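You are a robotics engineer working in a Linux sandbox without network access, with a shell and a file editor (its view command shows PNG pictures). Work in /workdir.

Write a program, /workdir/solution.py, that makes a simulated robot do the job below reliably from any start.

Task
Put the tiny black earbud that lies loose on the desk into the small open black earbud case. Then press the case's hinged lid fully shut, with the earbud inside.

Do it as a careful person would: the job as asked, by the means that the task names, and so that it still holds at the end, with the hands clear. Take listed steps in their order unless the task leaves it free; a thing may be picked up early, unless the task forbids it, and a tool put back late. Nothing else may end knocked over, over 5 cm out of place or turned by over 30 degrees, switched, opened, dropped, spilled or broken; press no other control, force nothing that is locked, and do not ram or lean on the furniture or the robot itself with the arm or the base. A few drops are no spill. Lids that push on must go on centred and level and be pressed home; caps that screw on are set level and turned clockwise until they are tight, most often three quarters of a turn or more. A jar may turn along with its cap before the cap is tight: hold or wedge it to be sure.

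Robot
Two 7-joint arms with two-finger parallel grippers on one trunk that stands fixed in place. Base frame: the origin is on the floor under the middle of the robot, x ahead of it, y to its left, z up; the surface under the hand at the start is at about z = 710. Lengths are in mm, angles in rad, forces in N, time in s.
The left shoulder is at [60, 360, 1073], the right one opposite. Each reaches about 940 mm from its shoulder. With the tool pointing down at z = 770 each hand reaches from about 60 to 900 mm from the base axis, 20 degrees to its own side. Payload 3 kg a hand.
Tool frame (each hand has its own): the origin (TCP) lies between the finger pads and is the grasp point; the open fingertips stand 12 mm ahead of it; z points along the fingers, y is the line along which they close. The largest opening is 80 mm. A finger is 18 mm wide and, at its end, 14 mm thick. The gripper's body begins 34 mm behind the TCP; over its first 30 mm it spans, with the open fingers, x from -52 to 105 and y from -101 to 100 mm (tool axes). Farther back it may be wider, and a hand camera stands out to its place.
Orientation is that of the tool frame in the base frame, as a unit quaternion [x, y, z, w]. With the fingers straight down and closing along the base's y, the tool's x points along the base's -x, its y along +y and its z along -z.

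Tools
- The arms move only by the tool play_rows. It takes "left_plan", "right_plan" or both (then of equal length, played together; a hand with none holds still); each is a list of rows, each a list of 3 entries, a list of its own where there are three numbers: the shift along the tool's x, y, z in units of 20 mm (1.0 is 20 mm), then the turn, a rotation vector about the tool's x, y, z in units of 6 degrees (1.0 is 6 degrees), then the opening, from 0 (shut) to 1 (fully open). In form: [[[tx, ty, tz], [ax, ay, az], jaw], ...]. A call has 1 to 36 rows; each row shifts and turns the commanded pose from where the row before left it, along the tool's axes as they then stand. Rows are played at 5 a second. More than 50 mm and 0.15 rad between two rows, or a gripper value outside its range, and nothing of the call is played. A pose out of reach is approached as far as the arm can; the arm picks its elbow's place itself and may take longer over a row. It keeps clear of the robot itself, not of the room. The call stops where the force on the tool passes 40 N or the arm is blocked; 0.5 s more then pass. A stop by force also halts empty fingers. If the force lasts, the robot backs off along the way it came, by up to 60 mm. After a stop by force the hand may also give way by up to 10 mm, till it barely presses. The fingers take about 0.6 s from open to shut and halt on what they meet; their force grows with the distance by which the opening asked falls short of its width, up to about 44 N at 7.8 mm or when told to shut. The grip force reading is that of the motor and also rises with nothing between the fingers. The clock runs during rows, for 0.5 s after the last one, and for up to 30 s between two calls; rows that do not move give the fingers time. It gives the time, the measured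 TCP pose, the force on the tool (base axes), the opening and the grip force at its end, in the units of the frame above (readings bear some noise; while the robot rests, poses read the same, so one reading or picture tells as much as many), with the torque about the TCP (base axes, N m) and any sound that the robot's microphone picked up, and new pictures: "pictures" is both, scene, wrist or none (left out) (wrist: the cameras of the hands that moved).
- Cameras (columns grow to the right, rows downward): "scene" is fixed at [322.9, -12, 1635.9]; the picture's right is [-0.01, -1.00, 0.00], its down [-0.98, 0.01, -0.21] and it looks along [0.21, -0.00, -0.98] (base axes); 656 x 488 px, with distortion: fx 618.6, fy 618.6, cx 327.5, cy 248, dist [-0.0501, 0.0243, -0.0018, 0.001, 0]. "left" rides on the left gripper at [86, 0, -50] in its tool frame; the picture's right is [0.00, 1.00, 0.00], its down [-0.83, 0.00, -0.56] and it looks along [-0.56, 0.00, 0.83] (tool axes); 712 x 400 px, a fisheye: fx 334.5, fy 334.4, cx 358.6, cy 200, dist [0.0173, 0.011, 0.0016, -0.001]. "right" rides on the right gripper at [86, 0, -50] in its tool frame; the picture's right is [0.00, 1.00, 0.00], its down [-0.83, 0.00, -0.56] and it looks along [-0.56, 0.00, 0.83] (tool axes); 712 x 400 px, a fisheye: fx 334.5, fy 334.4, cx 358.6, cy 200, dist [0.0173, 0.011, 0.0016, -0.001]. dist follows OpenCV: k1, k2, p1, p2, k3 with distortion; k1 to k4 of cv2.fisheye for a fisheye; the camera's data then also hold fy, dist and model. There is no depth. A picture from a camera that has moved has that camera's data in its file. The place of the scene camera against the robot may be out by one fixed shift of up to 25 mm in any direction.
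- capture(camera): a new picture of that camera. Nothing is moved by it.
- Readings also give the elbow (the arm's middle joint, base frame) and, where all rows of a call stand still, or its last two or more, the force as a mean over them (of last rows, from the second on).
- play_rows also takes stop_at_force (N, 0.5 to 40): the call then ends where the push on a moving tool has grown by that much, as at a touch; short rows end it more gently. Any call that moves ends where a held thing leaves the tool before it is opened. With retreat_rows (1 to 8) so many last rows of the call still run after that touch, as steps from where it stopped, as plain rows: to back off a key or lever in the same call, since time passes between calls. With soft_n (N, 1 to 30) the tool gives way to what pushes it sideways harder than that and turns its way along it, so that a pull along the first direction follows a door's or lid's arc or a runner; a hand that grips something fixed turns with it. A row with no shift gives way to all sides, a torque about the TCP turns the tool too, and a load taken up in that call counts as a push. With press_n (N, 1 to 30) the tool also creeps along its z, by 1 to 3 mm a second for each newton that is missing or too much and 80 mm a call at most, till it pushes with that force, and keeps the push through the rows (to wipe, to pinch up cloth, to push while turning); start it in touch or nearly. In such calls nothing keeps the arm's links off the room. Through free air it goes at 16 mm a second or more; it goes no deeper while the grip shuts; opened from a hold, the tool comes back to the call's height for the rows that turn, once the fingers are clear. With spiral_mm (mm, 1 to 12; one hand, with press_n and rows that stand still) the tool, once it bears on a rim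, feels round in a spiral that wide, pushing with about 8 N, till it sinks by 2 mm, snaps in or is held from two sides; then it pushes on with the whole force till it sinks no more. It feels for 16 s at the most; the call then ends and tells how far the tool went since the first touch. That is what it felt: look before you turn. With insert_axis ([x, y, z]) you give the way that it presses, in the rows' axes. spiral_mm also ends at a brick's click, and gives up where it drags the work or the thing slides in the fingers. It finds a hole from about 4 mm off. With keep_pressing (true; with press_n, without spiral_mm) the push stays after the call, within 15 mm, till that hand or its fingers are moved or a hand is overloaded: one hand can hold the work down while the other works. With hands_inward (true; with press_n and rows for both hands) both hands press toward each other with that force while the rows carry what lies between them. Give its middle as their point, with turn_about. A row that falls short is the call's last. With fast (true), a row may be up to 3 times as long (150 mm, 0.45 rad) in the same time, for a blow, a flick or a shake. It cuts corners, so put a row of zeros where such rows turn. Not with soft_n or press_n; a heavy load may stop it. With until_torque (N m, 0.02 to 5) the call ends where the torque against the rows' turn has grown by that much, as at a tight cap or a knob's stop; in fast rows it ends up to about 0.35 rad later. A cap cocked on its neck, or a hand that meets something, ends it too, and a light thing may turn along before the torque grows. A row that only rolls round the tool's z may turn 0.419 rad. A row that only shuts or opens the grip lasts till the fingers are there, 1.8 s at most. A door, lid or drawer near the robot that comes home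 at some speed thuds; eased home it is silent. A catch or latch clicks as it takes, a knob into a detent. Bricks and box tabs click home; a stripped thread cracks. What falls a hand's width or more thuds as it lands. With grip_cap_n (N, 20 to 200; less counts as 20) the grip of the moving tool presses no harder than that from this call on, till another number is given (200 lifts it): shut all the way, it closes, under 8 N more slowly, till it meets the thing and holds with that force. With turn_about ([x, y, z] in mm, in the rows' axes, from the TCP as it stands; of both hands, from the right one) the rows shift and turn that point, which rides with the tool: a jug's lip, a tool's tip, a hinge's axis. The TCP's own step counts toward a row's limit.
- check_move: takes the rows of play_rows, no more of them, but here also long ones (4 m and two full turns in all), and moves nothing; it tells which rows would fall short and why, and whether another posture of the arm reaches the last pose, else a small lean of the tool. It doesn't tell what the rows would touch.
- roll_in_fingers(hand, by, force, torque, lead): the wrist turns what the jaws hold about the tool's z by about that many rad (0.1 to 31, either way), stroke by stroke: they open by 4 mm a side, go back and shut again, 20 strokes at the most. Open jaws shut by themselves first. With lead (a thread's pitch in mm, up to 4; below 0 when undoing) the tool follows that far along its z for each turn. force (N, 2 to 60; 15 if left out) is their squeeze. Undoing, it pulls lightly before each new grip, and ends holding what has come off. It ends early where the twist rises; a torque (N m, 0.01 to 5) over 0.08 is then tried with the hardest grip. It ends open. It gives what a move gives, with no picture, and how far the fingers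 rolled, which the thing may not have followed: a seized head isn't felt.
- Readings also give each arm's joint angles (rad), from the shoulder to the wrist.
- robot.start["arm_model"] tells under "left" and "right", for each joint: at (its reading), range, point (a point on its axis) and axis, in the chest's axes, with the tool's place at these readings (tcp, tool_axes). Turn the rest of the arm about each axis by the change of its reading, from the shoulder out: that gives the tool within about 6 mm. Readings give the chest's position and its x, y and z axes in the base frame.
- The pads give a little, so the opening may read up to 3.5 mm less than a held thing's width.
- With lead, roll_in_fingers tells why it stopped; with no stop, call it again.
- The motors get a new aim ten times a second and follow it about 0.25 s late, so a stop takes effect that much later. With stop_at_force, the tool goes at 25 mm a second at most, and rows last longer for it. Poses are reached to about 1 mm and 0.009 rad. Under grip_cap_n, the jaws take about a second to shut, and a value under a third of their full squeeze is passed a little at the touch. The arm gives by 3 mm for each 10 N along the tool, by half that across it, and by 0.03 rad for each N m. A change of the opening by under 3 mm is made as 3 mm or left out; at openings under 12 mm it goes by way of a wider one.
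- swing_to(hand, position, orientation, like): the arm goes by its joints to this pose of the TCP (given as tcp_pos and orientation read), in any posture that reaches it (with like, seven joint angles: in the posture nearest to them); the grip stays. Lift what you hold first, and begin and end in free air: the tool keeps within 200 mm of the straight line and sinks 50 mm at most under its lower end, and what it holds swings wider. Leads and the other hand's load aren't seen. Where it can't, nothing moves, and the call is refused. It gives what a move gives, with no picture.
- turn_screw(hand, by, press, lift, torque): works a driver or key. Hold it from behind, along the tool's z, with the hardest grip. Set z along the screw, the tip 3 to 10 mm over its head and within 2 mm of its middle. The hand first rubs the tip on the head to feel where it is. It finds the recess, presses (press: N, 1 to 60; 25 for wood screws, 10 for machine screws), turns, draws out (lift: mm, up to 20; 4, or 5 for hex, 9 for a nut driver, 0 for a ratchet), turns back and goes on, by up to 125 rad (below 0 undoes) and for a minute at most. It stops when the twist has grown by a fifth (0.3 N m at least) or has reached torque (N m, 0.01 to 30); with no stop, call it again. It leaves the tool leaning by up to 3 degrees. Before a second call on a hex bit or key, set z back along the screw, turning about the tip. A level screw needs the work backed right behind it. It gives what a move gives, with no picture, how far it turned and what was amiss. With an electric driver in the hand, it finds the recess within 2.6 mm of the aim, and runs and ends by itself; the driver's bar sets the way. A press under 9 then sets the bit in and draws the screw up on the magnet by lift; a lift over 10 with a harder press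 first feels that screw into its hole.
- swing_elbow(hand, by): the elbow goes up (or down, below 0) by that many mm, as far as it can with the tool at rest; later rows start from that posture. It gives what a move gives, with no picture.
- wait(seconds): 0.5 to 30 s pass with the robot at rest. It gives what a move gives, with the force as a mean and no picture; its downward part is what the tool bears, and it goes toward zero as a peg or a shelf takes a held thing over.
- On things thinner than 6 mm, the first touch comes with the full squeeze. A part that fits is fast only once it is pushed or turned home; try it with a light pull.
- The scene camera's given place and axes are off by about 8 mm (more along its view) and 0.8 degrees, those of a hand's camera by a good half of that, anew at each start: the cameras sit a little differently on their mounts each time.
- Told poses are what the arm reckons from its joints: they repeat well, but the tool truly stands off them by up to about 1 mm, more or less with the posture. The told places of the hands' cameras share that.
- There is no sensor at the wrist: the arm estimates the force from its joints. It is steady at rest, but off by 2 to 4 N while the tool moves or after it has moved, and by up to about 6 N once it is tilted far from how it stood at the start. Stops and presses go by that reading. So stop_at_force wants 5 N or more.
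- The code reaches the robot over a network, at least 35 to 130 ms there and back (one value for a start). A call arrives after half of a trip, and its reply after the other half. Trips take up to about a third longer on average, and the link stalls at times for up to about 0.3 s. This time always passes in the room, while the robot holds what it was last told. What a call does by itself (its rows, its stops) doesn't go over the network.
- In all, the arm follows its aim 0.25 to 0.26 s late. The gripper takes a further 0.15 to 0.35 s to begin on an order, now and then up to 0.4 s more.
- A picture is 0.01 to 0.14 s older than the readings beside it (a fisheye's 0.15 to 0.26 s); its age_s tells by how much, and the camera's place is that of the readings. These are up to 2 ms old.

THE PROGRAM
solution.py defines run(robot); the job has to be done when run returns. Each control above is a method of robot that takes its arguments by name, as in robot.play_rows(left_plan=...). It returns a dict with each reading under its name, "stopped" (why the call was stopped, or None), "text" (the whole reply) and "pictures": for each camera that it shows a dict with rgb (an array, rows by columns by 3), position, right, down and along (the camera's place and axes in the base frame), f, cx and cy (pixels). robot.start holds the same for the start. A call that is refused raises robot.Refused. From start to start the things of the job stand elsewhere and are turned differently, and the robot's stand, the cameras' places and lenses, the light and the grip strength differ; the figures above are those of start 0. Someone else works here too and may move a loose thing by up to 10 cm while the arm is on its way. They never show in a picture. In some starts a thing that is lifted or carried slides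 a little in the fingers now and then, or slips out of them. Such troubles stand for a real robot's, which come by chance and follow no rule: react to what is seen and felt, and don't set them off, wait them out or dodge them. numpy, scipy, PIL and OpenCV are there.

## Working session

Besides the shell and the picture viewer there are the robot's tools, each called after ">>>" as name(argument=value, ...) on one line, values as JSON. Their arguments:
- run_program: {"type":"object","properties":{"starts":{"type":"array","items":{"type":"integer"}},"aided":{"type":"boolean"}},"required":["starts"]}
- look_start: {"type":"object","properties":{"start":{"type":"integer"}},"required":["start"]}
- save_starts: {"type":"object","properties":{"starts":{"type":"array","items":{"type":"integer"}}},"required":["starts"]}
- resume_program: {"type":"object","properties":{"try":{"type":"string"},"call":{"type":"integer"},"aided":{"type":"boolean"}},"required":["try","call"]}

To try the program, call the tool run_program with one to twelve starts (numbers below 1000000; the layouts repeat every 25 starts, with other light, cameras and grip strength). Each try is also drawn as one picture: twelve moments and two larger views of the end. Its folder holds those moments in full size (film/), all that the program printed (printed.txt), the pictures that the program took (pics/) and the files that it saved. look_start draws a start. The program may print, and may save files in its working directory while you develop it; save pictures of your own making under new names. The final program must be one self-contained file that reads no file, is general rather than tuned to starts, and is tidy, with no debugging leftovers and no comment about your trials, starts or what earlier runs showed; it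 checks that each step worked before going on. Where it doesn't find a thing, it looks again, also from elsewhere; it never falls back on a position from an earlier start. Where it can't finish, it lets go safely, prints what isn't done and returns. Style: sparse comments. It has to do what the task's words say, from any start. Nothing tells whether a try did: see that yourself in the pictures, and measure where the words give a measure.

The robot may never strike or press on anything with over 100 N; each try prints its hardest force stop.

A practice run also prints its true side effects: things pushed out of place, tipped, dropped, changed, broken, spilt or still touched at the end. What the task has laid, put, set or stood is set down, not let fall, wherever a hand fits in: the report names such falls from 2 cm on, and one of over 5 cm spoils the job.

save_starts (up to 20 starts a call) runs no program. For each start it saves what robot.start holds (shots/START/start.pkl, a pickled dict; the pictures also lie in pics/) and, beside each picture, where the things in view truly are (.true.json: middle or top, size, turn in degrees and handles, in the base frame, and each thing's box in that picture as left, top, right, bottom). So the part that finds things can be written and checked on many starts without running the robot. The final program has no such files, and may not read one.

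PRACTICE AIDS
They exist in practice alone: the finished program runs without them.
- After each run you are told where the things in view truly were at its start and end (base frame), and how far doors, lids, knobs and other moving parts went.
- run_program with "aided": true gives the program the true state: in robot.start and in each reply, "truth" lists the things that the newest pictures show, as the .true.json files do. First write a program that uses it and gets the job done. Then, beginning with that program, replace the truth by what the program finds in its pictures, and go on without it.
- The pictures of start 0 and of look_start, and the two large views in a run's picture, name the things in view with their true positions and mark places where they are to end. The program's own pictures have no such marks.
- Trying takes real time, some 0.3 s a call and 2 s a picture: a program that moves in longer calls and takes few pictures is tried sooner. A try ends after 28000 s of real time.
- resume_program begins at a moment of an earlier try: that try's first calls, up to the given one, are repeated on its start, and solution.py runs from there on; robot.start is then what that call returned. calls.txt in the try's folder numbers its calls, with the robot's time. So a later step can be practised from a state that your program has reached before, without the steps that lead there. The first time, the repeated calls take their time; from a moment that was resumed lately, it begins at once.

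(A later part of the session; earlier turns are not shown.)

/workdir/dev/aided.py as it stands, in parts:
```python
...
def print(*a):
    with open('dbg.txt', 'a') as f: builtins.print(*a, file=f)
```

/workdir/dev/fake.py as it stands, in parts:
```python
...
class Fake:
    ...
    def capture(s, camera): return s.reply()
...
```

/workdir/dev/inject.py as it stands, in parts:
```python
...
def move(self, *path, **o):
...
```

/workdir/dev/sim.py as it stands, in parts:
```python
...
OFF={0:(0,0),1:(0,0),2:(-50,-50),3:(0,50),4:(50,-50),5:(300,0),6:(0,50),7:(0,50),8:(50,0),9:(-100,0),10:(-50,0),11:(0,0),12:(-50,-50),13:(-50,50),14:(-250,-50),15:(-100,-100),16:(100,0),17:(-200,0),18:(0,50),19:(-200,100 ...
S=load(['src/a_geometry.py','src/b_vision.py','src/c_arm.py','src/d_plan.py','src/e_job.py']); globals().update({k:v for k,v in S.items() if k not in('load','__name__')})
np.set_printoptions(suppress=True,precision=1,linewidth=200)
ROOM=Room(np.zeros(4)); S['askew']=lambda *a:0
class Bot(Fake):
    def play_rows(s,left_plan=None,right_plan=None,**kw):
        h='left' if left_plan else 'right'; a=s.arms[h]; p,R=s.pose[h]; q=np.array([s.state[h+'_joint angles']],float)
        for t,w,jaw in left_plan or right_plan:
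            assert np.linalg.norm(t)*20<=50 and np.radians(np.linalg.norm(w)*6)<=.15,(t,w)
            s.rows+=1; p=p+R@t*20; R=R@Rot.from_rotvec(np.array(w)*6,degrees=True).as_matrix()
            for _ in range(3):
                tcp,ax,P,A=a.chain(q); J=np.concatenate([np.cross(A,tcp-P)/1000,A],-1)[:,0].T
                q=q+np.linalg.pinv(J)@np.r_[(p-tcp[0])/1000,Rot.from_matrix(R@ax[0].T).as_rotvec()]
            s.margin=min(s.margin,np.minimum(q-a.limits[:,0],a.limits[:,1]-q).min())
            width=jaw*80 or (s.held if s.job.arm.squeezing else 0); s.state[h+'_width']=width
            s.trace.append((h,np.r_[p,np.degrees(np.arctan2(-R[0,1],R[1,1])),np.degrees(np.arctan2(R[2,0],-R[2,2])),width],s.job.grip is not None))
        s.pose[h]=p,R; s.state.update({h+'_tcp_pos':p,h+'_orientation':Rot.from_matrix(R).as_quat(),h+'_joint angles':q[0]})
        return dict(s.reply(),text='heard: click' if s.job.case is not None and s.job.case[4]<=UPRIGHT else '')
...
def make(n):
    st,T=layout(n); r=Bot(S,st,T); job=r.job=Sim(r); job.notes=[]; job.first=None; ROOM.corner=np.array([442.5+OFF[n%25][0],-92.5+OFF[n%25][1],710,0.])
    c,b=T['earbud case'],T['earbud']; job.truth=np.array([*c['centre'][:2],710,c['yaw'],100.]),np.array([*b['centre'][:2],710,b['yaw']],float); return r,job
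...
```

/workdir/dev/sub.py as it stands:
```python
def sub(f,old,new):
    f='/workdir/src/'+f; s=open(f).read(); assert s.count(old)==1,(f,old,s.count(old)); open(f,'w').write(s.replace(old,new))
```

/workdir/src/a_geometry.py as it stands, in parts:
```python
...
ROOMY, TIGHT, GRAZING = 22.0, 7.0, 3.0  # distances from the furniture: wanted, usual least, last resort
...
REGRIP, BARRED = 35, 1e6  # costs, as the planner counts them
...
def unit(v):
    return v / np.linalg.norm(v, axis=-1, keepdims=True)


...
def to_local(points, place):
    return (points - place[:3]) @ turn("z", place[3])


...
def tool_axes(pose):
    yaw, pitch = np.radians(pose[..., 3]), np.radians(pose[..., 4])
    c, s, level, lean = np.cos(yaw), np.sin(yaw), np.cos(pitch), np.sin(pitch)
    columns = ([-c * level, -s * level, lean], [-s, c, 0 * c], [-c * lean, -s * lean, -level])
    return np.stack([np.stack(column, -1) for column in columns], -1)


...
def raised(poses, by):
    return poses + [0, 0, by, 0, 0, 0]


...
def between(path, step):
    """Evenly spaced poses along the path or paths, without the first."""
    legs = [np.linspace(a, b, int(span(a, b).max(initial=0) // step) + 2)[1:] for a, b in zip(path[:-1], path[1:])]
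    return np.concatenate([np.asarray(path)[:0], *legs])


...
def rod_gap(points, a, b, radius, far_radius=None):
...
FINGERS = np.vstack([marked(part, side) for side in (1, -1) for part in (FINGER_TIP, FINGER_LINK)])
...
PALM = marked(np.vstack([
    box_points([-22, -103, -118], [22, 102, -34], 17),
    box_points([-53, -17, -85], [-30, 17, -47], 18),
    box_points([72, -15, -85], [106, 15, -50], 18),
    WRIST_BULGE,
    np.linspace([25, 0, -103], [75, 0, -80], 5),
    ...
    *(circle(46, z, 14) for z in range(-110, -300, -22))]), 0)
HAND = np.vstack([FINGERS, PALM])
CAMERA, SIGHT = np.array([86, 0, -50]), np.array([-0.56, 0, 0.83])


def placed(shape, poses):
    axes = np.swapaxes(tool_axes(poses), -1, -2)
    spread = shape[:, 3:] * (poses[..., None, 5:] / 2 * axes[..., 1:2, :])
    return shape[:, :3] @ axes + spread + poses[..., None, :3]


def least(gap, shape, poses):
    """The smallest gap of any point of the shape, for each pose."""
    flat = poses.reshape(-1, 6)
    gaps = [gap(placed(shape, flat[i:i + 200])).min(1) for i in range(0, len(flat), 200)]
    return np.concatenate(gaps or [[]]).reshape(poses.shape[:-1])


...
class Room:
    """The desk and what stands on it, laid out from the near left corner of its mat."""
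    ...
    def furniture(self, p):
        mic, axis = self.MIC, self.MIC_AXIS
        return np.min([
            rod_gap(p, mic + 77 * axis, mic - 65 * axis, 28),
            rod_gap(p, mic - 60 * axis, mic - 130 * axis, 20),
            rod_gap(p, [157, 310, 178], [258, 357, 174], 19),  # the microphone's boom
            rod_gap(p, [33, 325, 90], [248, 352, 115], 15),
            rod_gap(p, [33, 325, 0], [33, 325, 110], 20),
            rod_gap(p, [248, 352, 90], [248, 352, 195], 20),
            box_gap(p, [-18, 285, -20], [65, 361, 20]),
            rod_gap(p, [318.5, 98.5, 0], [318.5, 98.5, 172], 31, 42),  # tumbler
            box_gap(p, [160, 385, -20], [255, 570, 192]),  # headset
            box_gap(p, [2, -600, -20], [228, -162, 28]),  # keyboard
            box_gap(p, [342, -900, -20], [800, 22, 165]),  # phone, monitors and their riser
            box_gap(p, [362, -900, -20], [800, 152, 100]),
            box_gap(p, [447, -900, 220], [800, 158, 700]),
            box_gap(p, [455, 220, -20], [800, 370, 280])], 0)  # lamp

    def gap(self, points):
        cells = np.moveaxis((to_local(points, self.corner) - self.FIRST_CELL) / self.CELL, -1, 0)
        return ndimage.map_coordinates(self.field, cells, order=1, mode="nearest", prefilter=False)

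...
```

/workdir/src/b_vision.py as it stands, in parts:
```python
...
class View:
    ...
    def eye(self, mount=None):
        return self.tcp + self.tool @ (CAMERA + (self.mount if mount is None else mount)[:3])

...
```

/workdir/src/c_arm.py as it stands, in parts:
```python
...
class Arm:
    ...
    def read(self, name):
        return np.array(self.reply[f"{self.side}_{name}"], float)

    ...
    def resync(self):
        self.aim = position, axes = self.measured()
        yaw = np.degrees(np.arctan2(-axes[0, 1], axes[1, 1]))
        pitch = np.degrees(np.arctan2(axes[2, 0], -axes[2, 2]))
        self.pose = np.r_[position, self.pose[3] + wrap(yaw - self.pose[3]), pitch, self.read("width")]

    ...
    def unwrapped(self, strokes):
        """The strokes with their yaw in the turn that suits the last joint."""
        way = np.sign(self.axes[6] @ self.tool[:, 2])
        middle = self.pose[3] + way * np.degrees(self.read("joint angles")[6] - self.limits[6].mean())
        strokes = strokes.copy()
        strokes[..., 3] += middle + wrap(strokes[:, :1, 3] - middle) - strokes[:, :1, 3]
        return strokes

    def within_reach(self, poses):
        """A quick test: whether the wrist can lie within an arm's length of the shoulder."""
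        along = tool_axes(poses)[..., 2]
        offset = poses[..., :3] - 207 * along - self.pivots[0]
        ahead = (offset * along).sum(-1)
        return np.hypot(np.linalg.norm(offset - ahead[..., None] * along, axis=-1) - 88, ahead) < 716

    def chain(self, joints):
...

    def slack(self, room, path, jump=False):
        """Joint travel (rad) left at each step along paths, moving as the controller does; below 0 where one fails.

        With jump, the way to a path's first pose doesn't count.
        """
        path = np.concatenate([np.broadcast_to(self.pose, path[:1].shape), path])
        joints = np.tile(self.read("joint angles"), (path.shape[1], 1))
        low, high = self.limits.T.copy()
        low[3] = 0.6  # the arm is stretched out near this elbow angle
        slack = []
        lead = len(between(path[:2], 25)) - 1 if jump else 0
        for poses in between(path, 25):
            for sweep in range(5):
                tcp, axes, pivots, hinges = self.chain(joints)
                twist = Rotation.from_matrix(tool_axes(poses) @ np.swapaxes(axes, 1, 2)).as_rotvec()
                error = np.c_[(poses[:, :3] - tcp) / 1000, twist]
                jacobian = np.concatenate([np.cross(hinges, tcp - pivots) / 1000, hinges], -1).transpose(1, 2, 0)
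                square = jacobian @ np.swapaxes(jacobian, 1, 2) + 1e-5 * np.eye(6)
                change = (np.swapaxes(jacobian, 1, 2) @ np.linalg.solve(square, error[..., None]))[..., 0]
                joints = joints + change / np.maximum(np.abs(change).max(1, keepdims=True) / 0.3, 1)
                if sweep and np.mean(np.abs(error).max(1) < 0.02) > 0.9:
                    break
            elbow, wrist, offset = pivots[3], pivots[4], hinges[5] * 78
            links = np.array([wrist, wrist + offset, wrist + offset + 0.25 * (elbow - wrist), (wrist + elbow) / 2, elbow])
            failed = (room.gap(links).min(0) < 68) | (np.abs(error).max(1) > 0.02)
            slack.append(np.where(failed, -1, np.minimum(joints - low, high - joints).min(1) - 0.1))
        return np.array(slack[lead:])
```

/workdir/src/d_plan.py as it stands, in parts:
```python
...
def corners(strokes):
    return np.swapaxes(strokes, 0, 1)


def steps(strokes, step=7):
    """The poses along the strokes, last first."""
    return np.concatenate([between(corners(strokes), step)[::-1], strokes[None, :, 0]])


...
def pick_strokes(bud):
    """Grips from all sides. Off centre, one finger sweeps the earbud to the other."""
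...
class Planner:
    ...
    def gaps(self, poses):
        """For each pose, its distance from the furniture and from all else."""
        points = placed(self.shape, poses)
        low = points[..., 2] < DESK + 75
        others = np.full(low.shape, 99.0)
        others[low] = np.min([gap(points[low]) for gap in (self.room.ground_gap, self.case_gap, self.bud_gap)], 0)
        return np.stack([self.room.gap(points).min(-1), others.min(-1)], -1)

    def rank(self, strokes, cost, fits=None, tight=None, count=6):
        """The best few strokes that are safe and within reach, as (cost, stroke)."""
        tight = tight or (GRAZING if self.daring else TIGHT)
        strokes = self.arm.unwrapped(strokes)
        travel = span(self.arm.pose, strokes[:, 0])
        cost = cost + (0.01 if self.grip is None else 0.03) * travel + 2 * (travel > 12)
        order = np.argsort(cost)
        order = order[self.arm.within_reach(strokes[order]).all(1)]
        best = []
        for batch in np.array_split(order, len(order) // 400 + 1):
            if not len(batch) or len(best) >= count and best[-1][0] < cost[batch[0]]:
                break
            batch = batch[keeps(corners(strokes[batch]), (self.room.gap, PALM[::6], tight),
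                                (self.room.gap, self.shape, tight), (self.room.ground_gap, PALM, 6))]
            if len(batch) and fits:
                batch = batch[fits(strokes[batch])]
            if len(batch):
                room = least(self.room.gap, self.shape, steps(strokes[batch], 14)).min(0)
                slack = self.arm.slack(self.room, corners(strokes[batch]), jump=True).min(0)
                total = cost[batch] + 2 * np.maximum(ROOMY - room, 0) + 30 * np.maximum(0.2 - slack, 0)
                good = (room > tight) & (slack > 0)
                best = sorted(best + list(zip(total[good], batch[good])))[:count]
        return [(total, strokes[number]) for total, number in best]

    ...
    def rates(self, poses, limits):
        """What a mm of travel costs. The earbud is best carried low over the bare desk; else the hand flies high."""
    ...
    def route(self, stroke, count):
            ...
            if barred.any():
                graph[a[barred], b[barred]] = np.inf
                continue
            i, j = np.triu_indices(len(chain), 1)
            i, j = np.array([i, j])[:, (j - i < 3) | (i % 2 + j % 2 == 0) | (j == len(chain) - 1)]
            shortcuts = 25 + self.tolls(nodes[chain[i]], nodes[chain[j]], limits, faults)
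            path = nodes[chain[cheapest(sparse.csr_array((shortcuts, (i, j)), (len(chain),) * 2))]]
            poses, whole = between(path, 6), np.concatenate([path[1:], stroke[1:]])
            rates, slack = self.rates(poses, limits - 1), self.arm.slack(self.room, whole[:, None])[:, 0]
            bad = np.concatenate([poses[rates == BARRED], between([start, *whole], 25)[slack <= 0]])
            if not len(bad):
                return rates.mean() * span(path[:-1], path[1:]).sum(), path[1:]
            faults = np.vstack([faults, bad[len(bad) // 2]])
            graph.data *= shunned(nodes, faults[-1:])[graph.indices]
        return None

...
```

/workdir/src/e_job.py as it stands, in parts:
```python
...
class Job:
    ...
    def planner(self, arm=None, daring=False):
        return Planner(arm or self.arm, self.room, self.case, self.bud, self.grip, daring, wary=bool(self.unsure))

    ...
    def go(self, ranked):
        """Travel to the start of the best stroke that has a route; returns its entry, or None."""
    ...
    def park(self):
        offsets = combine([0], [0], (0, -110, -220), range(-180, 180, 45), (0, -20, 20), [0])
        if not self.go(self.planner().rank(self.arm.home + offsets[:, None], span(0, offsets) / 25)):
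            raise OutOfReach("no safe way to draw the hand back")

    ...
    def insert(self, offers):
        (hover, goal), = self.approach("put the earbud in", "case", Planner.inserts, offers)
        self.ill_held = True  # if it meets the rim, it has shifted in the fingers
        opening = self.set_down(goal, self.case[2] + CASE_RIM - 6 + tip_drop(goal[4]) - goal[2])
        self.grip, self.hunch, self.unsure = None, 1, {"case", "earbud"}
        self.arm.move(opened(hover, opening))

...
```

View /workdir/dev_a.png

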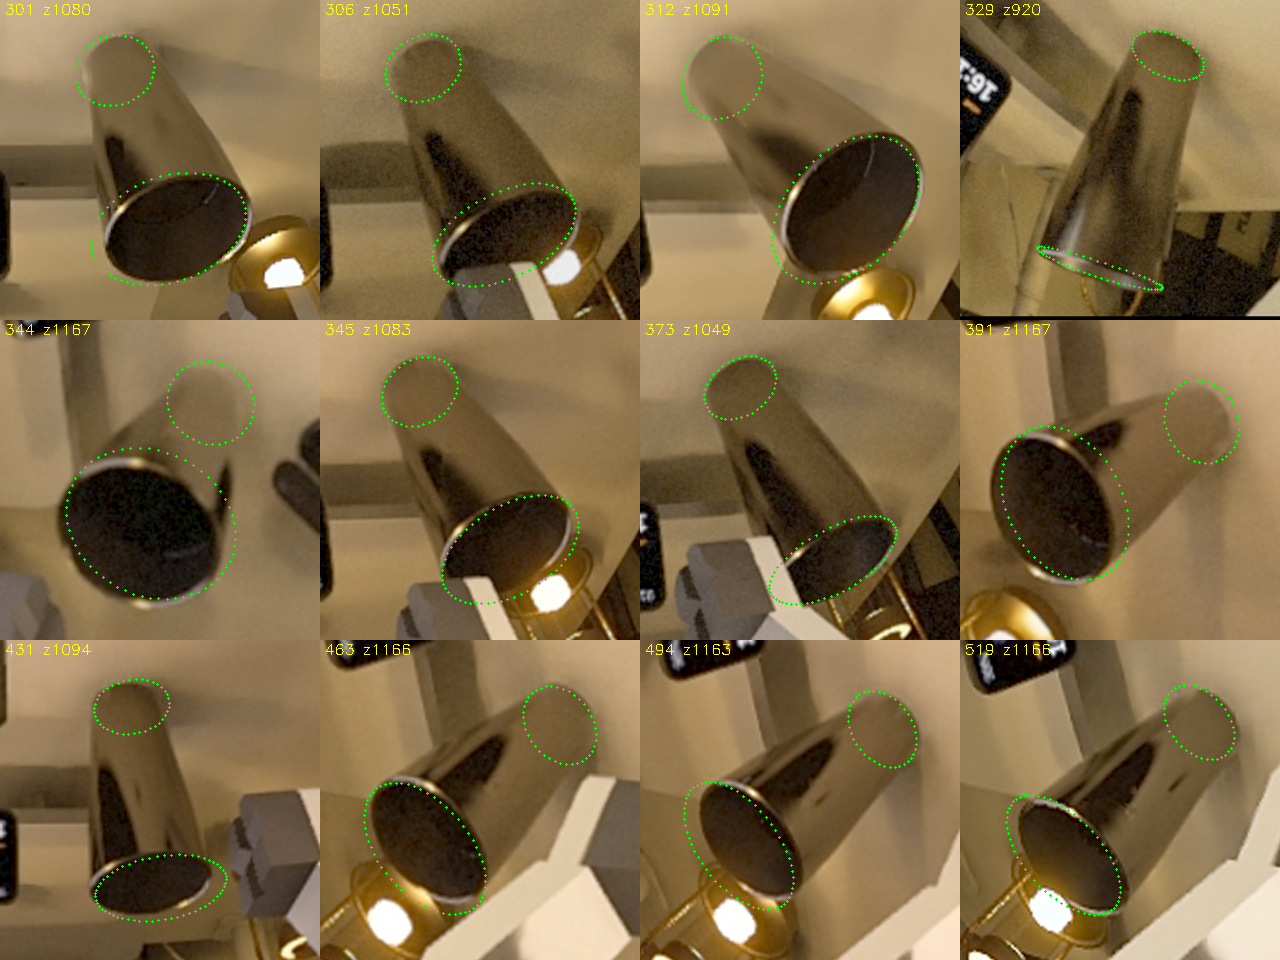

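```bash
cd /workdir; export OMP_NUM_THREADS=1; python - <<'E'
import sys; sys.path.insert(0,'/workdir/dev')
from sub import sub
sub('a_geometry.py','[318.5, 98.5, 172], 31, 42)','[318.5, 98.5, 172], 30, 40)')
E
cd dev; cat > x7.py <<'E'
from sim import *
for n in map(int,sys.argv[1:]):
    r,job=make(n); case,bud=job.truth
    strokes,cost=pick_strokes(bud)
    g=least(ROOM.gap,HAND,strokes[:,1]); k=np.argsort(-g)[:3000]; strokes=strokes[k]; g=g[k]
    ok=(least(ROOM.ground_gap,PALM,strokes[:,1])>6)&(least(functools.partial(case_gap,case=case),HAND,strokes[:,1])>4)
    g2=least(ROOM.gap,HAND,steps(strokes,7)).min(0)
    print(n,'bud',bud); seen=set()
    for i in np.argsort(-g2):
        s=strokes[i]; key=(round(s[1,3]/18),round(s[1,4]/18))
        if not ok[i] or key in seen or g2[i]<2: continue
        seen.add(key); sl=[]
        for arm in job.arms:
            u=arm.unwrapped(strokes[i:i+1]); sl.append(arm.slack(ROOM,corners(u),jump=True).min() if arm.within_reach(u).all() else -9)
        print('  ',s[1]-np.r_[bud[:2],0,0,0,0],'hover',s[0,:3]-s[1,:3],'gap %.1f %.1f'%(g[i],g2[i]),np.round(sl,2),'cost %.0f'%cost[k][i])
E
python x7.py 7 5 23 9
```

```text
7 bud [683. 115. 710. -28.]
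   [  0.   22.  724.3 180.    6.   80. ] hover [ 0.  0. 30.] gap 23.2 23.2 [-1. -1.] cost 27
   [ 15.9  21.8 725.1 324.  -12.   80. ] hover [ 0.  0. 30.] gap 22.9 21.1 [-9. -1.] cost 17
   [ 20.1  18.1 725.1 312.  -12.   80. ] hover [ 0.  0. 30.] gap 20.5 18.7 [-9. -1.] cost 24
   [ 11.   24.7 725.1 336.  -12.   80. ] hover [ 0.  0. 30.] gap 28.1 17.2 [-9. -1.] cost 16
   [ 10.7  11.9 724.3 318.   -6.   64. ] hover [-18.6  16.7  25. ] gap 16.4 16.4 [-9. -1.] cost 14
   [  5.6  26.4 724.3 168.    6.   80. ] hover [ 0.  0. 30.] gap 17.5 16.0 [-9. -1.] cost 21
   [  2.3  21.9 725.1 174.   12.   80. ] hover [ 0.  0. 30.] gap 15.2 15.2 [-1. -1.] cost 21
   [ 20.1  18.1 724.3 312.   -6.   80. ] hover [-16.7  18.6  25. ] gap 15.1 15.1 [-9. -1.] cost 28
   [  5.6  26.4 725.1 168.   12.   80. ] hover [ 0.  0. 30.] gap 16.6 14.9 [-1. -1.] cost 21
   [  1.7 -15.9 725.6   6.  -18.   64. ] hover [ 0.  0. 30.] gap 14.6 12.9 [-1. -1.] cost 32
   [-23.4 -13.5 723.5 120.    0.   80. ] hover [ 0.  0. 30.] gap 14.5 12.7 [-1. -1.] cost 36
   [-20.1  -8.9 724.3 294.    6.   80. ] hover [ 0.  0. 30.] gap 13.4 12.3 [-1. -1.] cost 40
   [ 11.   24.7 723.5 336.    0.   80. ] hover [-36.5  16.3  12. ] gap 17.5 11.7 [-9. -1.] cost 24
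   [  0.    0.  724.3 192.    6.   46. ] hover [ 0.  0. 30.] gap 13.1 11.3 [-1. -1.] cost 34
   [  3.3 -15.7 725.1  12.  -12.   64. ] hover [ 0.  0. 30.] gap 12.3 10.6 [-1. -1.] cost 40
   [-24.7 -11.  723.5 114.    0.   80. ] hover [ 0.  0. 30.] gap 12.1 10.6 [-1. -1.] cost 45
   [  1.7  15.9 725.6 354.  -18.   64. ] hover [ 0.  0. 30.] gap 10.4 10.4 [-1. -1.] cost 18
   [ 14.6   6.5 725.1 294.  -12.   64. ] hover [ 0.  0. 30.] gap 11.6 10.0 [-9. -1.] cost 37
   [  4.9 -15.2 725.1 198.   12.   64. ] hover [ 0.  0. 30.] gap 8.9 7.2 [-1. -1.] cost 47
   [ 21.9   2.3 725.6 276.  -18.   80. ] hover [ 0.  0. 30.] gap 7.2 6.0 [-9. -1.] cost 37
   [  1.7 -15.9 724.3   6.   -6.   64. ] hover [ 0.  0. 30.] gap 7.5 5.8 [-1. -1.] cost 30
   [  0.    0.  723.5 276.    0.   46. ] hover [ 0.  0. 30.] gap 5.4 4.1 [-1. -1.] cost 25
   [-19.1 -11.  725.1 120.   12.   80. ] hover [ 12.5 -21.7  25. ] gap 4.0 4.0 [-1. -1.] cost 36
   [  1.7  15.9 724.3 354.   -6.   64. ] hover [-39.8   4.2  12. ] gap 23.5 3.7 [-1. -1.] cost 25
   [  0.    0.  724.3  12.   -6.   46. ] hover [ 0.  0. 30.] gap 5.4 3.6 [-1. -1.] cost 34
   [ 15.9  -1.7 726.3 264.  -30.   64. ] hover [ 0.  0. 30.] gap 3.5 3.5 [-9. -1.] cost 23
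   [ 15.9  -1.7 725.6  84.   18.   64. ] hover [ 0.  0. 30.] gap 2.8 2.8 [-9. -1.] cost 19
   [ 15.9  -1.7 726.3  84.   30.   64. ] hover [ 0.  0. 30.] gap 2.5 2.5 [-9. -1.] cost 23
   [-23.4 -13.5 725.1 300.   12.   80. ] hover [ 0.  0. 30.] gap 2.7 2.4 [0.4 0.7] cost 37
   [ 15.7  -3.3 726.  258.  -24.   64. ] hover [ 8.3 39.1 12. ] gap 2.3 2.3 [-9. -1.] cost 25
   [ 15.7  -3.3 726.   78.   24.   64. ] hover [ 8.3 39.1 12. ] gap 2.2 2.2 [-9. -1.] cost 25
5 bud [822.  67. 710. -27.]
   [-11.  -24.7 726.4 336.  -36.   80. ] hover [-36.5  16.3  12. ] gap 7.8 7.8 [-9.   0.4] cost 33
   [-13.5 -23.4 726.4 330.  -36.   80. ] hover [-34.6  20.   12. ] gap 7.3 7.3 [-9.   0.4] cost 33
   [-26.4   5.6 726.3 258.   30.   80. ] hover [ 0.  0. 30.] gap 5.5 3.9 [-9 -9] cost 27
   [-26.9   2.8 726.3  84.  -30.   80. ] hover [ -4.2 -39.8  12. ] gap 3.7 3.7 [-9 -9] cost 41
   [-20.1 -18.1 726.3 312.  -30.   80. ] hover [-26.8  29.7  12. ] gap 3.5 3.5 [-9.   0.4] cost 40
   [-13.5 -23.4 726.3 150.   42.   80. ] hover [ 21.7 -12.5  25. ] gap 3.9 3.3 [-9. -1.] cost 31
   [-26.4   5.6 726.3  78.  -30.   80. ] hover [ -8.3 -39.1  12. ] gap 3.7 3.2 [-9 -9] cost 36
   [-20.1 -18.1 726.4 132.   36.   80. ] hover [-26.8  29.7  12. ] gap 9.1 2.9 [-9. -1.] cost 42
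   [-15.9 -21.8 726.  144.   48.   80. ] hover [-20.2  14.7  25. ] gap 2.9 2.8 [-9.  -0.1] cost 37
   [-23.4  13.5 726.3  60.  -30.   80. ] hover [-20.  -34.6  12. ] gap 3.0 2.4 [-9.   0.1] cost 32
23 bud [ 582.  105.  710. -162.]
   [ 13.5  23.4 726.3 150.  -30.   80. ] hover [ 21.7 -12.5  25. ] gap 11.1 10.4 [ 0.2 -1. ] cost 62
   [  8.3  25.7 726.3 162.  -30.   80. ] hover [ 38.  -12.4  12. ] gap 9.8 9.8 [-9. -1.] cost 57
   [  0.  -27.  726.3 180.  -30.   80. ] hover [25.  0. 25.] gap 9.1 9.1 [ 0.1 -1. ] cost 32
   [ 15.9  21.8 726.  144.  -24.   80. ] hover [ 20.2 -14.7  25. ] gap 7.2 4.8 [ 0.4 -1. ] cost 51
   [ 11.   24.7 726.  156.  -24.   80. ] hover [ 36.5 -16.3  12. ] gap 4.5 4.5 [ 0.1 -1. ] cost 65
   [ -1.7 -15.9 726.  174.  -24.   64. ] hover [39.8 -4.2 12. ] gap 2.9 2.9 [ 0.2 -1. ] cost 31
   [  5.6 -26.4 726.3 192.  -30.   80. ] hover [24.5  5.2 25. ] gap 2.3 2.3 [-9. -1.] cost 26
9 bud [ 567.   13.  710. -142.]
   [ -5.6 -26.4 725.6 348.  -18.   80. ] hover [ 0.  0. 30.] gap 27.4 25.7 [ 0.6 -1. ] cost 51
   [ -1.7 -15.9 725.6 354.  -18.   64. ] hover [ 0.  0. 30.] gap 24.0 22.2 [ 0.6 -1. ] cost 48
   [  0.    0.  726.3 234.   42.   46. ] hover [-23.5 -32.4  12. ] gap 20.6 20.6 [-0.5  0.8] cost 27
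   [  0.    0.  725.6   0.  -18.   46. ] hover [ 0.  0. 30.] gap 24.2 17.5 [ 0.6 -1. ] cost 33
   [ -5.6 -26.4 724.3 348.   -6.   80. ] hover [-39.1   8.3  12. ] gap 17.2 17.2 [ 0.8 -1. ] cost 58
   [-13.5 -23.4 725.1 150.   12.   80. ] hover [-21.7  12.5  25. ] gap 16.1 15.9 [ 0.8 -1. ] cost 31
   [-13.5 -23.4 724.3 150.    6.   80. ] hover [-21.7  12.5  25. ] gap 16.9 15.8 [ 0.8 -1. ] cost 31
   [-13.5 -23.4 725.6 330.  -18.   80. ] hover [ 21.7 -12.5  25. ] gap 19.7 15.1 [ 0.3 -1. ] cost 33
   [ 11.9 -10.7 726.   48.  -24.   64. ] hover [-26.8 -29.7  12. ] gap 15.7 14.8 [ 0.3 -0.1] cost 20
   [ -3.3  15.7 724.3  12.   -6.   64. ] hover [ 0.  0. 30.] gap 15.9 14.2 [-1. -1.] cost 20
   [ -2.3 -21.9 724.3 354.   -6.   80. ] hover [-24.9   2.6  25. ] gap 13.2 13.2 [ 0.8 -1. ] cost 55
   [  0.    0.  724.3   0.   -6.   46. ] hover [-25.   0.  25.] gap 13.0 13.0 [ 0.8 -1. ] cost 35
   [ 11.9 -10.7 726.  228.   48.   64. ] hover [-26.8 -29.7  12. ] gap 12.4 12.4 [-0.6  0.7] cost 32
   [-13.5 -23.4 724.3 330.    6.   80. ] hover [ 0.  0. 30.] gap 12.0 11.6 [0.8 0.8] cost 27
   [ 14.7 -16.3 726.   42.  -24.   80. ] hover [-29.7 -26.8  12. ] gap 11.5 11.5 [0.3 0. ] cost 23
   [ 10.7 -11.9 726.  222.   48.   64. ] hover [-18.6 -16.7  25. ] gap 11.2 11.2 [-0.4  0.7] cost 26
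   [ -8.3  25.7 724.3 198.   -6.   80. ] hover [ 0.  0. 30.] gap 10.8 10.7 [ 0.7 -1. ] cost 24
   [ 12.9  -9.4 726.  234.   24.   64. ] hover [-14.7 -20.2  25. ] gap 10.4 10.4 [0.5 0.8] cost 19
   [ 12.9 -17.8 726.3  36.  -30.   80. ] hover [ 0.  0. 30.] gap 13.7 9.3 [ 0.1 -0. ] cost 16
   [  0.    0.  723.5 216.    0.   46. ] hover [ 0.  0. 30.] gap 10.3 8.6 [0.7 0.8] cost 0
   [-11.  -24.7 725.6 156.   18.   80. ] hover [-22.8  10.2  25. ] gap 8.3 8.3 [ 0.8 -1. ] cost 39
   [-11.  -24.7 723.5 156.    0.   80. ] hover [-36.5  16.3  12. ] gap 8.3 8.0 [ 0.8 -1. ] cost 41
   [ -5.6  26.4 725.1  12.  -12.   80. ] hover [24.5  5.2 25. ] gap 9.8 7.7 [-1. -1.] cost 34
```

```bash
cd /workdir/dev; export OMP_NUM_THREADS=1; cat > x7b.py <<'E'
from sim import *
r,job=make(7); case,bud=job.truth
for arm in job.arms: job.arm=arm; arm.move(arm.home,step=35)
def detail(arm,pose):
    pose=arm.unwrapped(pose[None,None])[0,0]
    joints=arm.read('joint angles')[None]
    for p in between(np.array([arm.pose,pose]),10):
        for _ in range(6):
            tcp,axes,piv,h=arm.chain(joints); tw=Rotation.from_matrix(tool_axes(p[None])@np.swapaxes(axes,1,2)).as_rotvec(); e=np.c_[(p[:3]-tcp)/1000,tw]
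            J=np.concatenate([np.cross(h,tcp-piv)/1000,h],-1).transpose(1,2,0); sq=J@np.swapaxes(J,1,2)+1e-5*np.eye(6)
            ch=(np.swapaxes(J,1,2)@np.linalg.solve(sq,e[...,None]))[...,0]; joints=joints+ch/max(np.abs(ch).max()/.3,1)
    el,w,o=piv[3],piv[4],h[5]*78; links=np.array([w,w+o,w+o+.25*(el-w),(w+el)/2,el])
    print(arm.side,pose,'err %.3f'%np.abs(e).max(),'q',np.round(joints[0],2).tolist(),'links',ROOM.gap(links)[:,0],'wrist',w[0],'d %.0f'%np.linalg.norm(w-arm.pivots[0]))
print(job.arms[0].limits.T.round(2).tolist())
for d in ([0,22,724.3,180,6],[15.9,21.8,725.1,324,-12],[11,24.7,725.1,336,-12],[2.3,21.9,725,174,12],[1.7,-15.9,725.6,6,-18],[-23.4,-13.5,723.5,120,0],[-20.1,-8.9,724.3,294,6],[-23.4,-13.5,724.3,120,-6],[-23.4,-13.5,724.3,300,6],[-23.4,-13.5,725.1,300,12]):
    for arm in job.arms: detail(arm,np.r_[bud[:2]+d[:2],d[2:],80.])
E
python x7b.py
```

```text
[[-2.86, -1.73, -2.86, 0.1, -2.86, -0.58, -3.65], [2.86, 1.73, 2.86, 3.04, 2.86, 3.12, 2.08]]
right [683.  137.  724.3 180.    6.   80. ] err 0.000 q [0.59, 1.35, 0.19, 0.81, -0.32, 0.92, -2.33] links [ 81.2  40.5 104.6 204.  350.5] wrist [601.   73.3 923.7] d 709
left [ 683.   137.   724.3 -180.     6.    80. ] err 0.000 q [0.26, 0.87, 0.08, 1.76, -0.23, 0.43, -2.62] links [ 32.1  28.7  99.4 202.7 394.8] wrist [585.4 180.5 922.1] d 575
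right [698.9 136.8 725.1 -36.  -12.   80. ] err 0.007 q [0.7, 1.43, -0.01, 0.63, -0.22, 1.04, 1.44] links [ 71.3  29.9  80.8 176.8 287.9] wrist [595.5  94.8 926.2] d 718
left [698.9 136.8 725.1 -36.  -12.   80. ] err 0.000 q [0.3, 0.88, 0.04, 1.77, 0.11, 0.29, -0.41] links [ 20.6   3.2  94.6 197.6 390.6] wrist [579.7 180.4 910.7] d 573
right [694.  139.7 725.1 -24.  -12.   80. ] err 0.000 q [0.69, 1.44, 0.03, 0.63, -0.26, 0.99, 1.25] links [ 68.9  27.1  88.7 186.1 329. ] wrist [595.6  92.3 921.6] d 717
left [694.  139.7 725.1 -24.  -12.   80. ] err 0.000 q [0.33, 0.87, 0.0, 1.8, 0.05, 0.26, -0.14] links [ 18.6   6.8  99.3 201.8 395.3] wrist [571.9 181.1 909.4] d 566
right [685.3 136.9 725.  174.   12.   80. ] err 0.000 q [0.6, 1.29, 0.18, 0.93, -0.43, 0.81, -2.12] links [ 71.7  31.1 107.7 209.9 366.5] wrist [589.8  71.6 917.8] d 701
left [ 685.3  136.9  725.  -186.    12.    80. ] err 0.000 q [0.22, 0.86, 0.1, 1.81, -0.41, 0.28, -2.58] links [ 17.6  19.5  96.7 201.7 396. ] wrist [575.  195.5 912. ] d 564
right [684.7  99.1 725.6   6.  -18.   80. ] err 0.000 q [0.66, 1.12, -0.02, 1.29, -0.32, 0.48, 0.81] links [ 84.4  38.8 134.1 244.1 419.6] wrist [570.3  23.  903.6] d 660
left [684.7  99.1 725.6   6.  -18.   80. ] err 0.000 q [0.54, 0.89, -0.16, 1.81, -0.23, 0.19, 0.79] links [ 20.9  24.9 102.9 206.  400.1] wrist [555.7 148.1 903.2] d 565
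right [659.6 101.5 723.5 120.    0.   80. ] err 0.000 q [0.57, 1.18, 0.14, 1.1, -0.17, 0.87, -1.37] links [ 96.   59.  132.4 238.  397.6] wrist [593.9  42.9 930.4] d 684
left [659.6 101.5 723.5 120.    0.   80. ] err 0.000 q [0.45, 0.87, -0.04, 1.73, 0.06, 0.55, 2.47] links [ 53.6  35.9 107.2 212.4 401.1] wrist [577.7 133.4 930.5] d 583
right [662.9 106.1 724.3 -66.    6.   80. ] err 0.000 q [0.6, 1.19, 0.07, 1.09, 0.06, 0.84, 1.74] links [ 99.5  65.3 132.3 237.1 397.3] wrist [598.3  37.8 928.6] d 685
left [662.9 106.1 724.3 -66.    6.   80. ] err 0.000 q [0.4, 0.89, 0.01, 1.65, -0.12, 0.68, -0.65] links [ 66.8  60.2 109.6 206.6 391.7] wrist [594.8 128.5 937.5] d 598
right [659.6 101.5 724.3 120.   -6.   80. ] err 0.000 q [0.53, 1.18, 0.16, 1.12, -0.06, 0.84, -1.46] links [104.5  68.4 137.9 244.1 398.3] wrist [599.4  30.7 929.1] d 681
left [659.6 101.5 724.3 120.   -6.   80. ] err 0.000 q [0.42, 0.89, -0.01, 1.65, -0.09, 0.69, 2.58] links [ 68.4  60.4 110.  207.9 392.8] wrist [592.9 123.6 937.9] d 598
right [659.6 101.5 724.3 -60.    6.   80. ] err 0.000 q [0.59, 1.17, 0.07, 1.12, 0.05, 0.84, 1.63] links [101.6  67.2 135.5 241.2 402.1] wrist [597.   34.3 929.5] d 681
left [659.6 101.5 724.3 -60.    6.   80. ] err 0.000 q [0.41, 0.89, 0.01, 1.65, -0.11, 0.69, -0.55] links [ 68.2  60.8 109.7 207.5 392.2] wrist [593.4 124.7 938. ] d 598
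right [659.6 101.5 725.1 -60.   12.   80. ] err 0.000 q [0.56, 1.17, 0.1, 1.13, 0.16, 0.83, 1.53] links [110.4  78.5 141.3 246.  400.7] wrist [603.3  23.2 928.2] d 680
left [659.6 101.5 725.1 -60.   12.   80. ] err 0.000 q [0.43, 0.93, 0.0, 1.56, -0.16, 0.84, -0.5] links [ 84.7  84.3 115.  202.4 382.4] wrist [607.  108.9 943.6] d 616
```

```bash
cd /workdir; export OMP_NUM_THREADS=1; cat > /tmp/ed.py <<'E'
import sys; sys.path.insert(0,'/workdir/dev')
from sub import sub
sub('c_arm.py','''    def slack(self, room, path, jump=False):
        """Joint travel (rad) left at each step along paths, moving as the controller does; below 0 where one fails.

        With jump, the way to a path's first pose doesn't count.
        """
''','''    def foresee(self, room, path, jump=False):
        """The joint travel left (rad; below 0 out of reach) and the links' gap, step by step along paths.

        The arm is moved as its controller would. With jump, the way to a path's first pose doesn't count.
        """
''')
sub('c_arm.py','''        slack = []
        lead =''','''        slack, gaps = [], []
        lead =''')
sub('c_arm.py','''            failed = (room.gap(links).min(0) < 68) | (np.abs(error).max(1) > 0.02)
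            slack.append(np.where(failed, -1, np.minimum(joints - low, high - joints).min(1) - 0.1))
        return np.array(slack[lead:])
''','''            gaps.append(room.gap(links).min(0) - LINK_RADIUS)
            slack.append(np.where(np.abs(error).max(1) > 0.02, -1, np.minimum(joints - low, high - joints).min(1) - 0.1))
        return np.array([slack[lead:], gaps[lead:]])
''')
sub('a_geometry.py','''HAND = np.vstack([FINGERS, PALM])
''','''HAND = np.vstack([FINGERS, PALM])
LINK_RADIUS = 61.0
''')
sub('d_plan.py','''                room = least(self.room.gap, self.shape, steps(strokes[batch], 14)).min(0)
                slack = self.arm.slack(self.room, corners(strokes[batch]), jump=True).min(0)
''','''                slack, room = self.arm.foresee(self.room, corners(strokes[batch]), jump=True).min(1)
                room = np.minimum(room, least(self.room.gap, self.shape, steps(strokes[batch], 14)).min(0))
''')
sub('d_plan.py','''            rates, slack = self.rates(poses, limits - 1), self.arm.slack(self.room, whole[:, None])[:, 0]
            bad = np.concatenate([poses[rates == BARRED], between([start, *whole], 25)[slack <= 0]])
''','''            rates, (slack, room) = self.rates(poses, limits - 1), self.arm.foresee(self.room, whole[:, None])[..., 0]
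            strained = (slack <= 0) | (room < np.clip(min(room[0], room[-1]) - 1, GRAZING, TIGHT))
            bad = np.concatenate([poses[rates == BARRED], between([start, *whole], 25)[strained]])
''')
E
python /tmp/ed.py; grep -n "slack" src/*.py dev/rec.py dev/sim.py
cat > dev/probe_link.py <<'E'


# ---- dev: bring the wrist's housing near the microphone and see whether it moves
import pickle
TRIALS = 60
def run(robot):
    global LINK_RADIUS
    rng = np.random.default_rng(int(robot.start['left_tcp_pos'][0]))
    job = Job(robot)
    for arm in job.arms: arm.move(arm.home, step=35); arm.calibrated = True
    def truth():
        T = {}
        for cam in ('left', 'scene', 'right'):
            T.update({t['name']: t for t in robot.capture(camera=cam)['truth']})
            if all(k in T for k in ('microphone', 'microphone arm')): break
        return T
    T = {t['name']: t for t in robot.start['truth']}; off = np.round((np.array(T['microphone']['centre']) - [564, 124, 860]) / 50) * 50
    corner = np.array([442.5 + off[0], -92.5 + off[1], 710, 0])
    c, b = T['earbud case'], T['earbud']
    job.case, job.bud = np.array([*c['centre'][:2], 710, c['yaw'], 100.]), np.array([*b['centre'][:2], 710, b['yaw']], float)
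    MIC0, AXIS0, state = Room.MIC.copy(), Room.MIC_AXIS.copy(), {}
    def update(T):
        new = dict(state, **{k: T[k]['now'] for k in ('microphone', 'microphone forearm', 'microphone arm') if k in T})
        if new == state: return False
        state.update(new); P = np.array([MIC0, MIC0 + AXIS0]) + [442.5, -92.5, 710]
        for k, pivot, axis in (('microphone', (615, 217, 888), (-.92, .4, 0)), ('microphone forearm', (690, 259, 825), (0, 0, 1)), ('microphone arm', (475, 232, 800), (0, 0, 1))):
            P = Rotation.from_rotvec(unit(np.array(axis, float)) * state.get(k, 0), degrees=True).apply(P - pivot) + pivot
        Room.MIC, Room.MIC_AXIS = P[0] - [442.5, -92.5, 710], P[1] - P[0]; job.room = Room(corner); return True
    update(T); out = []
    def mic_gap(p): return rod_gap(to_local(p, corner), Room.MIC + 77 * Room.MIC_AXIS, Room.MIC - 65 * Room.MIC_AXIS, 28)
    for trial in range(TRIALS):
        want = 62 - 4 * (trial * 4 // TRIALS); n = 4000
        poses = np.c_[corner[:2] + rng.uniform([40, 60], [300, 300], (n, 2)), rng.uniform(724, 790, n), rng.uniform(-180, 180, n), rng.uniform(-40, 40, n), np.full(n, 40.)]
        pl = job.planner(); poses = poses[job.arm.within_reach(poses)]; gaps = pl.gaps(poses); poses = poses[(gaps[:, 0] > 9) & (gaps[:, 1] > 3)]
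        strokes = job.arm.unwrapped(np.stack([raised(poses, 35), poses], 1)); strokes = strokes[least(job.room.gap, HAND, strokes[:, 0]) > 12]
        LINK_RADIUS = 0.0
        slack, gap = job.arm.foresee(job.room, corners(strokes), jump=True)
        ok = (slack.min(0) > 0) & (np.abs(gap[-1] - want) < 2) & (gap[0] > 70); LINK_RADIUS = want - 10.0
        try:
            entry = job.go([(0, s) for s in strokes[ok][:5]])
            if not entry: print('none', ok.sum()); continue
            hover, goal = entry[1]
            job.arm.move(goal, step=4, hold=2); f = job.arm.read('ft_force'); q = job.arm.read('joint angles')
            job.arm.move(hover, step=8)
        except Retry as e:
            print('retry', e); job.arm.resync(); continue
        _, _, piv, h = job.arm.chain(q[None]); el, w, o = piv[3], piv[4], h[5] * 78
        links = np.array([w, w + o, w + o + .25 * (el - w), (w + el) / 2, el])[:, 0]; g = mic_gap(links); hand = mic_gap(placed(HAND, goal)).min()
        moved = update(truth()); out.append((g, hand, moved, q))
        print(trial, want, g[:3].round(0), 'hand %.0f' % hand, 'MOVED f %.0f %s' % (np.linalg.norm(f), list(state.values())) if moved else '')
        if np.linalg.norm(Room.MIC - MIC0) > 40: break
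    job.park()
E
cat src/a_geometry.py src/b_vision.py src/c_arm.py src/d_plan.py src/e_job.py dev/probe_link.py > solution.py
```

```text
src/c_arm.py:109:        slack, gaps = [], []
src/c_arm.py:125:            slack.append(np.where(np.abs(error).max(1) > 0.02, -1, np.minimum(joints - low, high - joints).min(1) - 0.1))
src/c_arm.py:126:        return np.array([slack[lead:], gaps[lead:]])
src/d_plan.py:223:                slack, room = self.arm.foresee(self.room, corners(strokes[batch]), jump=True).min(1)
src/d_plan.py:225:                total = cost[batch] + 2 * np.maximum(ROOMY - room, 0) + 30 * np.maximum(0.2 - slack, 0)
src/d_plan.py:226:                good = (room > tight) & (slack > 0)
src/d_plan.py:282:            rates, (slack, room) = self.rates(poses, limits - 1), self.arm.foresee(self.room, whole[:, None])[..., 0]
src/d_plan.py:283:            strained = (slack <= 0) | (room < np.clip(min(room[0], room[-1]) - 1, GRAZING, TIGHT))
```

>>> run_program(starts=[49], aided=true)

```text
start 49: the program ran to its end; ended at 183 s after 53 calls; force stops 0; side effects: microphone was changed; mic key was pressed out of turn; picture: runs/037_start49/film.png
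truly, at the start (base frame, mm): earbud middle [576.0, -40.0, 716.0], turned -55.0 degrees; earbud case middle [505.0, -117.0, 720.0], turned -12.0 degrees; earbud case lid middle [511.0, -90.0, 747.0], turned to 100.0 degrees (shut 0.0, open 100.0); microphone mute button middle [571.0, 90.0, 893.0], slid to -0.0 (shut 0.0, open 2.0); microphone middle [564.0, 74.0, 860.0], turned to -0.0 degrees (shut -10.0, open 45.0); left alt key middle [556.0, -393.0, 729.0], slid to -0.0 (shut 0.0, open 3.0); c key middle [575.0, -424.0, 730.0], slid to -0.0 (shut 0.0, open 3.0); x key middle [575.0, -405.0, 730.0], slid to -0.0 (shut 0.0, open 3.0); v key middle [575.0, -443.0, 730.0], slid to -0.0 (shut 0.0, open 3.0); space key middle [556.0, -465.0, 729.0], slid to -0.0 (shut 0.0, open 3.0); z key middle [575.0, -386.0, 730.0], slid to -0.0 (shut 0.0, open 3.0); sys key middle [556.0, -370.0, 729.0], slid to -0.0 (shut 0.0, open 3.0); d key middle [594.0, -415.0, 731.0], slid to -0.0 (shut 0.0, open 3.0); b key middle [575.0, -462.0, 730.0], slid to -0.0 (shut 0.0, open 3.0); f key middle [594.0, -434.0, 731.0], slid to -0.0 (shut 0.0, open 3.0); s key middle [594.0, -396.0, 731.0], slid to -0.0 (shut 0.0, open 3.0)
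truly, at the end (base frame, mm): earbud middle [576.0, -40.0, 716.0], turned -55.0 degrees; earbud case middle [505.0, -117.0, 720.0], turned -12.0 degrees; earbud case lid middle [511.0, -90.0, 747.0], turned to 100.0 degrees (shut 0.0, open 100.0); aluminium wrist rest middle [493.0, -490.0, 722.0], turned -90.0 degrees; space key middle [556.0, -465.0, 729.0], slid to -0.0 (shut 0.0, open 3.0); left alt key middle [556.0, -393.0, 729.0], slid to -0.0 (shut 0.0, open 3.0); sys key middle [556.0, -370.0, 729.0], slid to -0.0 (shut 0.0, open 3.0); v key middle [575.0, -443.0, 730.0], slid to -0.0 (shut 0.0, open 3.0); c key middle [575.0, -424.0, 730.0], slid to -0.0 (shut 0.0, open 3.0); b key middle [575.0, -462.0, 730.0], slid to -0.0 (shut 0.0, open 3.0); x key middle [575.0, -405.0, 730.0], slid to -0.0 (shut 0.0, open 3.0); n key middle [575.0, -481.0, 730.0], slid to -0.0 (shut 0.0, open 3.0); right alt key middle [556.0, -534.0, 729.0], slid to -0.0 (shut 0.0, open 3.0); z key middle [575.0, -386.0, 730.0], slid to -0.0 (shut 0.0, open 3.0); left ctrl key middle [556.0, -346.0, 729.0], slid to -0.0 (shut 0.0, open 3.0); m key middle [575.0, -500.0, 730.0], slid to -0.0 (shut 0.0, open 3.0)
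truly, parts that move: earbud case lid turns from 0 (shut) to 100 (open) degrees: 100 at the start, 100 to 100 on the way, 100 at the end; microphone mute button slides from 0 (shut) to 2 (open) mm: -0 at the start, -0 to 1.8 on the way, -0 at the end; microphone turns from -10 (shut) to 45 (open) degrees: -0 at the start, -9.9 to -0 on the way, -9.9 at the end; left alt key slides from 0 (shut) to 3 (open) mm: -0 at the start, -0 to -0 on the way, -0 at the end; c key slides from 0 (shut) to 3 (open) mm: -0 at the start, -0 to -0 on the way, -0 at the end; x key slides from 0 (shut) to 3 (open) mm: -0 at the start, -0 to -0 on the way, -0 at the end; v key slides from 0 (shut) to 3 (open) mm: -0 at the start, -0 to -0 on the way, -0 at the end; space key slides from 0 (shut) to 3 (open) mm: -0 at the start, -0 to -0 on the way, -0 at the end
0 62 [110.  63. 124.] hand 26 MOVED f 2 [-0.0, -0.0, 0.0]
1 62 [107.  61. 132.] hand 28 
none 0
3 62 [114.  65. 149.] hand 9 
none 0
none 0
none 0
none 0
none 0
none 0
none 0
none 0
none 0
none 0
none 0
none 0
none 0
none 0
none 0
19 58 [100.  54. 111.] hand 28 MOVED f 0 [-1.8, -0.0, 0.2]
none 0
none 0
none 0
none 0
none 0
none 0
none 0
none 0
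none 0
none 0
none 1
none 0
none 0
none 0
none 0
none 0
36 54 [103.  54. 114.] hand 23 MOVED f 1 [-2.5, -0.1, 0.2]
37 54 [111.  57. 105.] hand 42 
none 0
none 0
none 0
41 54 [101.  54. 103.] hand 52 MOVED f 1 [-3.6, -0.2, 0.3]
42 54 [ 96.  53. 105.] hand 36 MOVED f 2 [-4.7, -0.2, 0.5]
43 54 [104.  56. 112.] hand 28 
none 0
none 0
none 0
none 0
none 0
none 0
none 0
none 0
none 0
none 0
none 0
none 0
none 0
none 0
58 50 [108.  52. 122.] hand 39 MOVED f 2 [-5.5, -0.3, 0.5]
59 50 [104.  49. 110.] hand 24 MOVED f 2 [-9.9, -0.3, 0.5]
```

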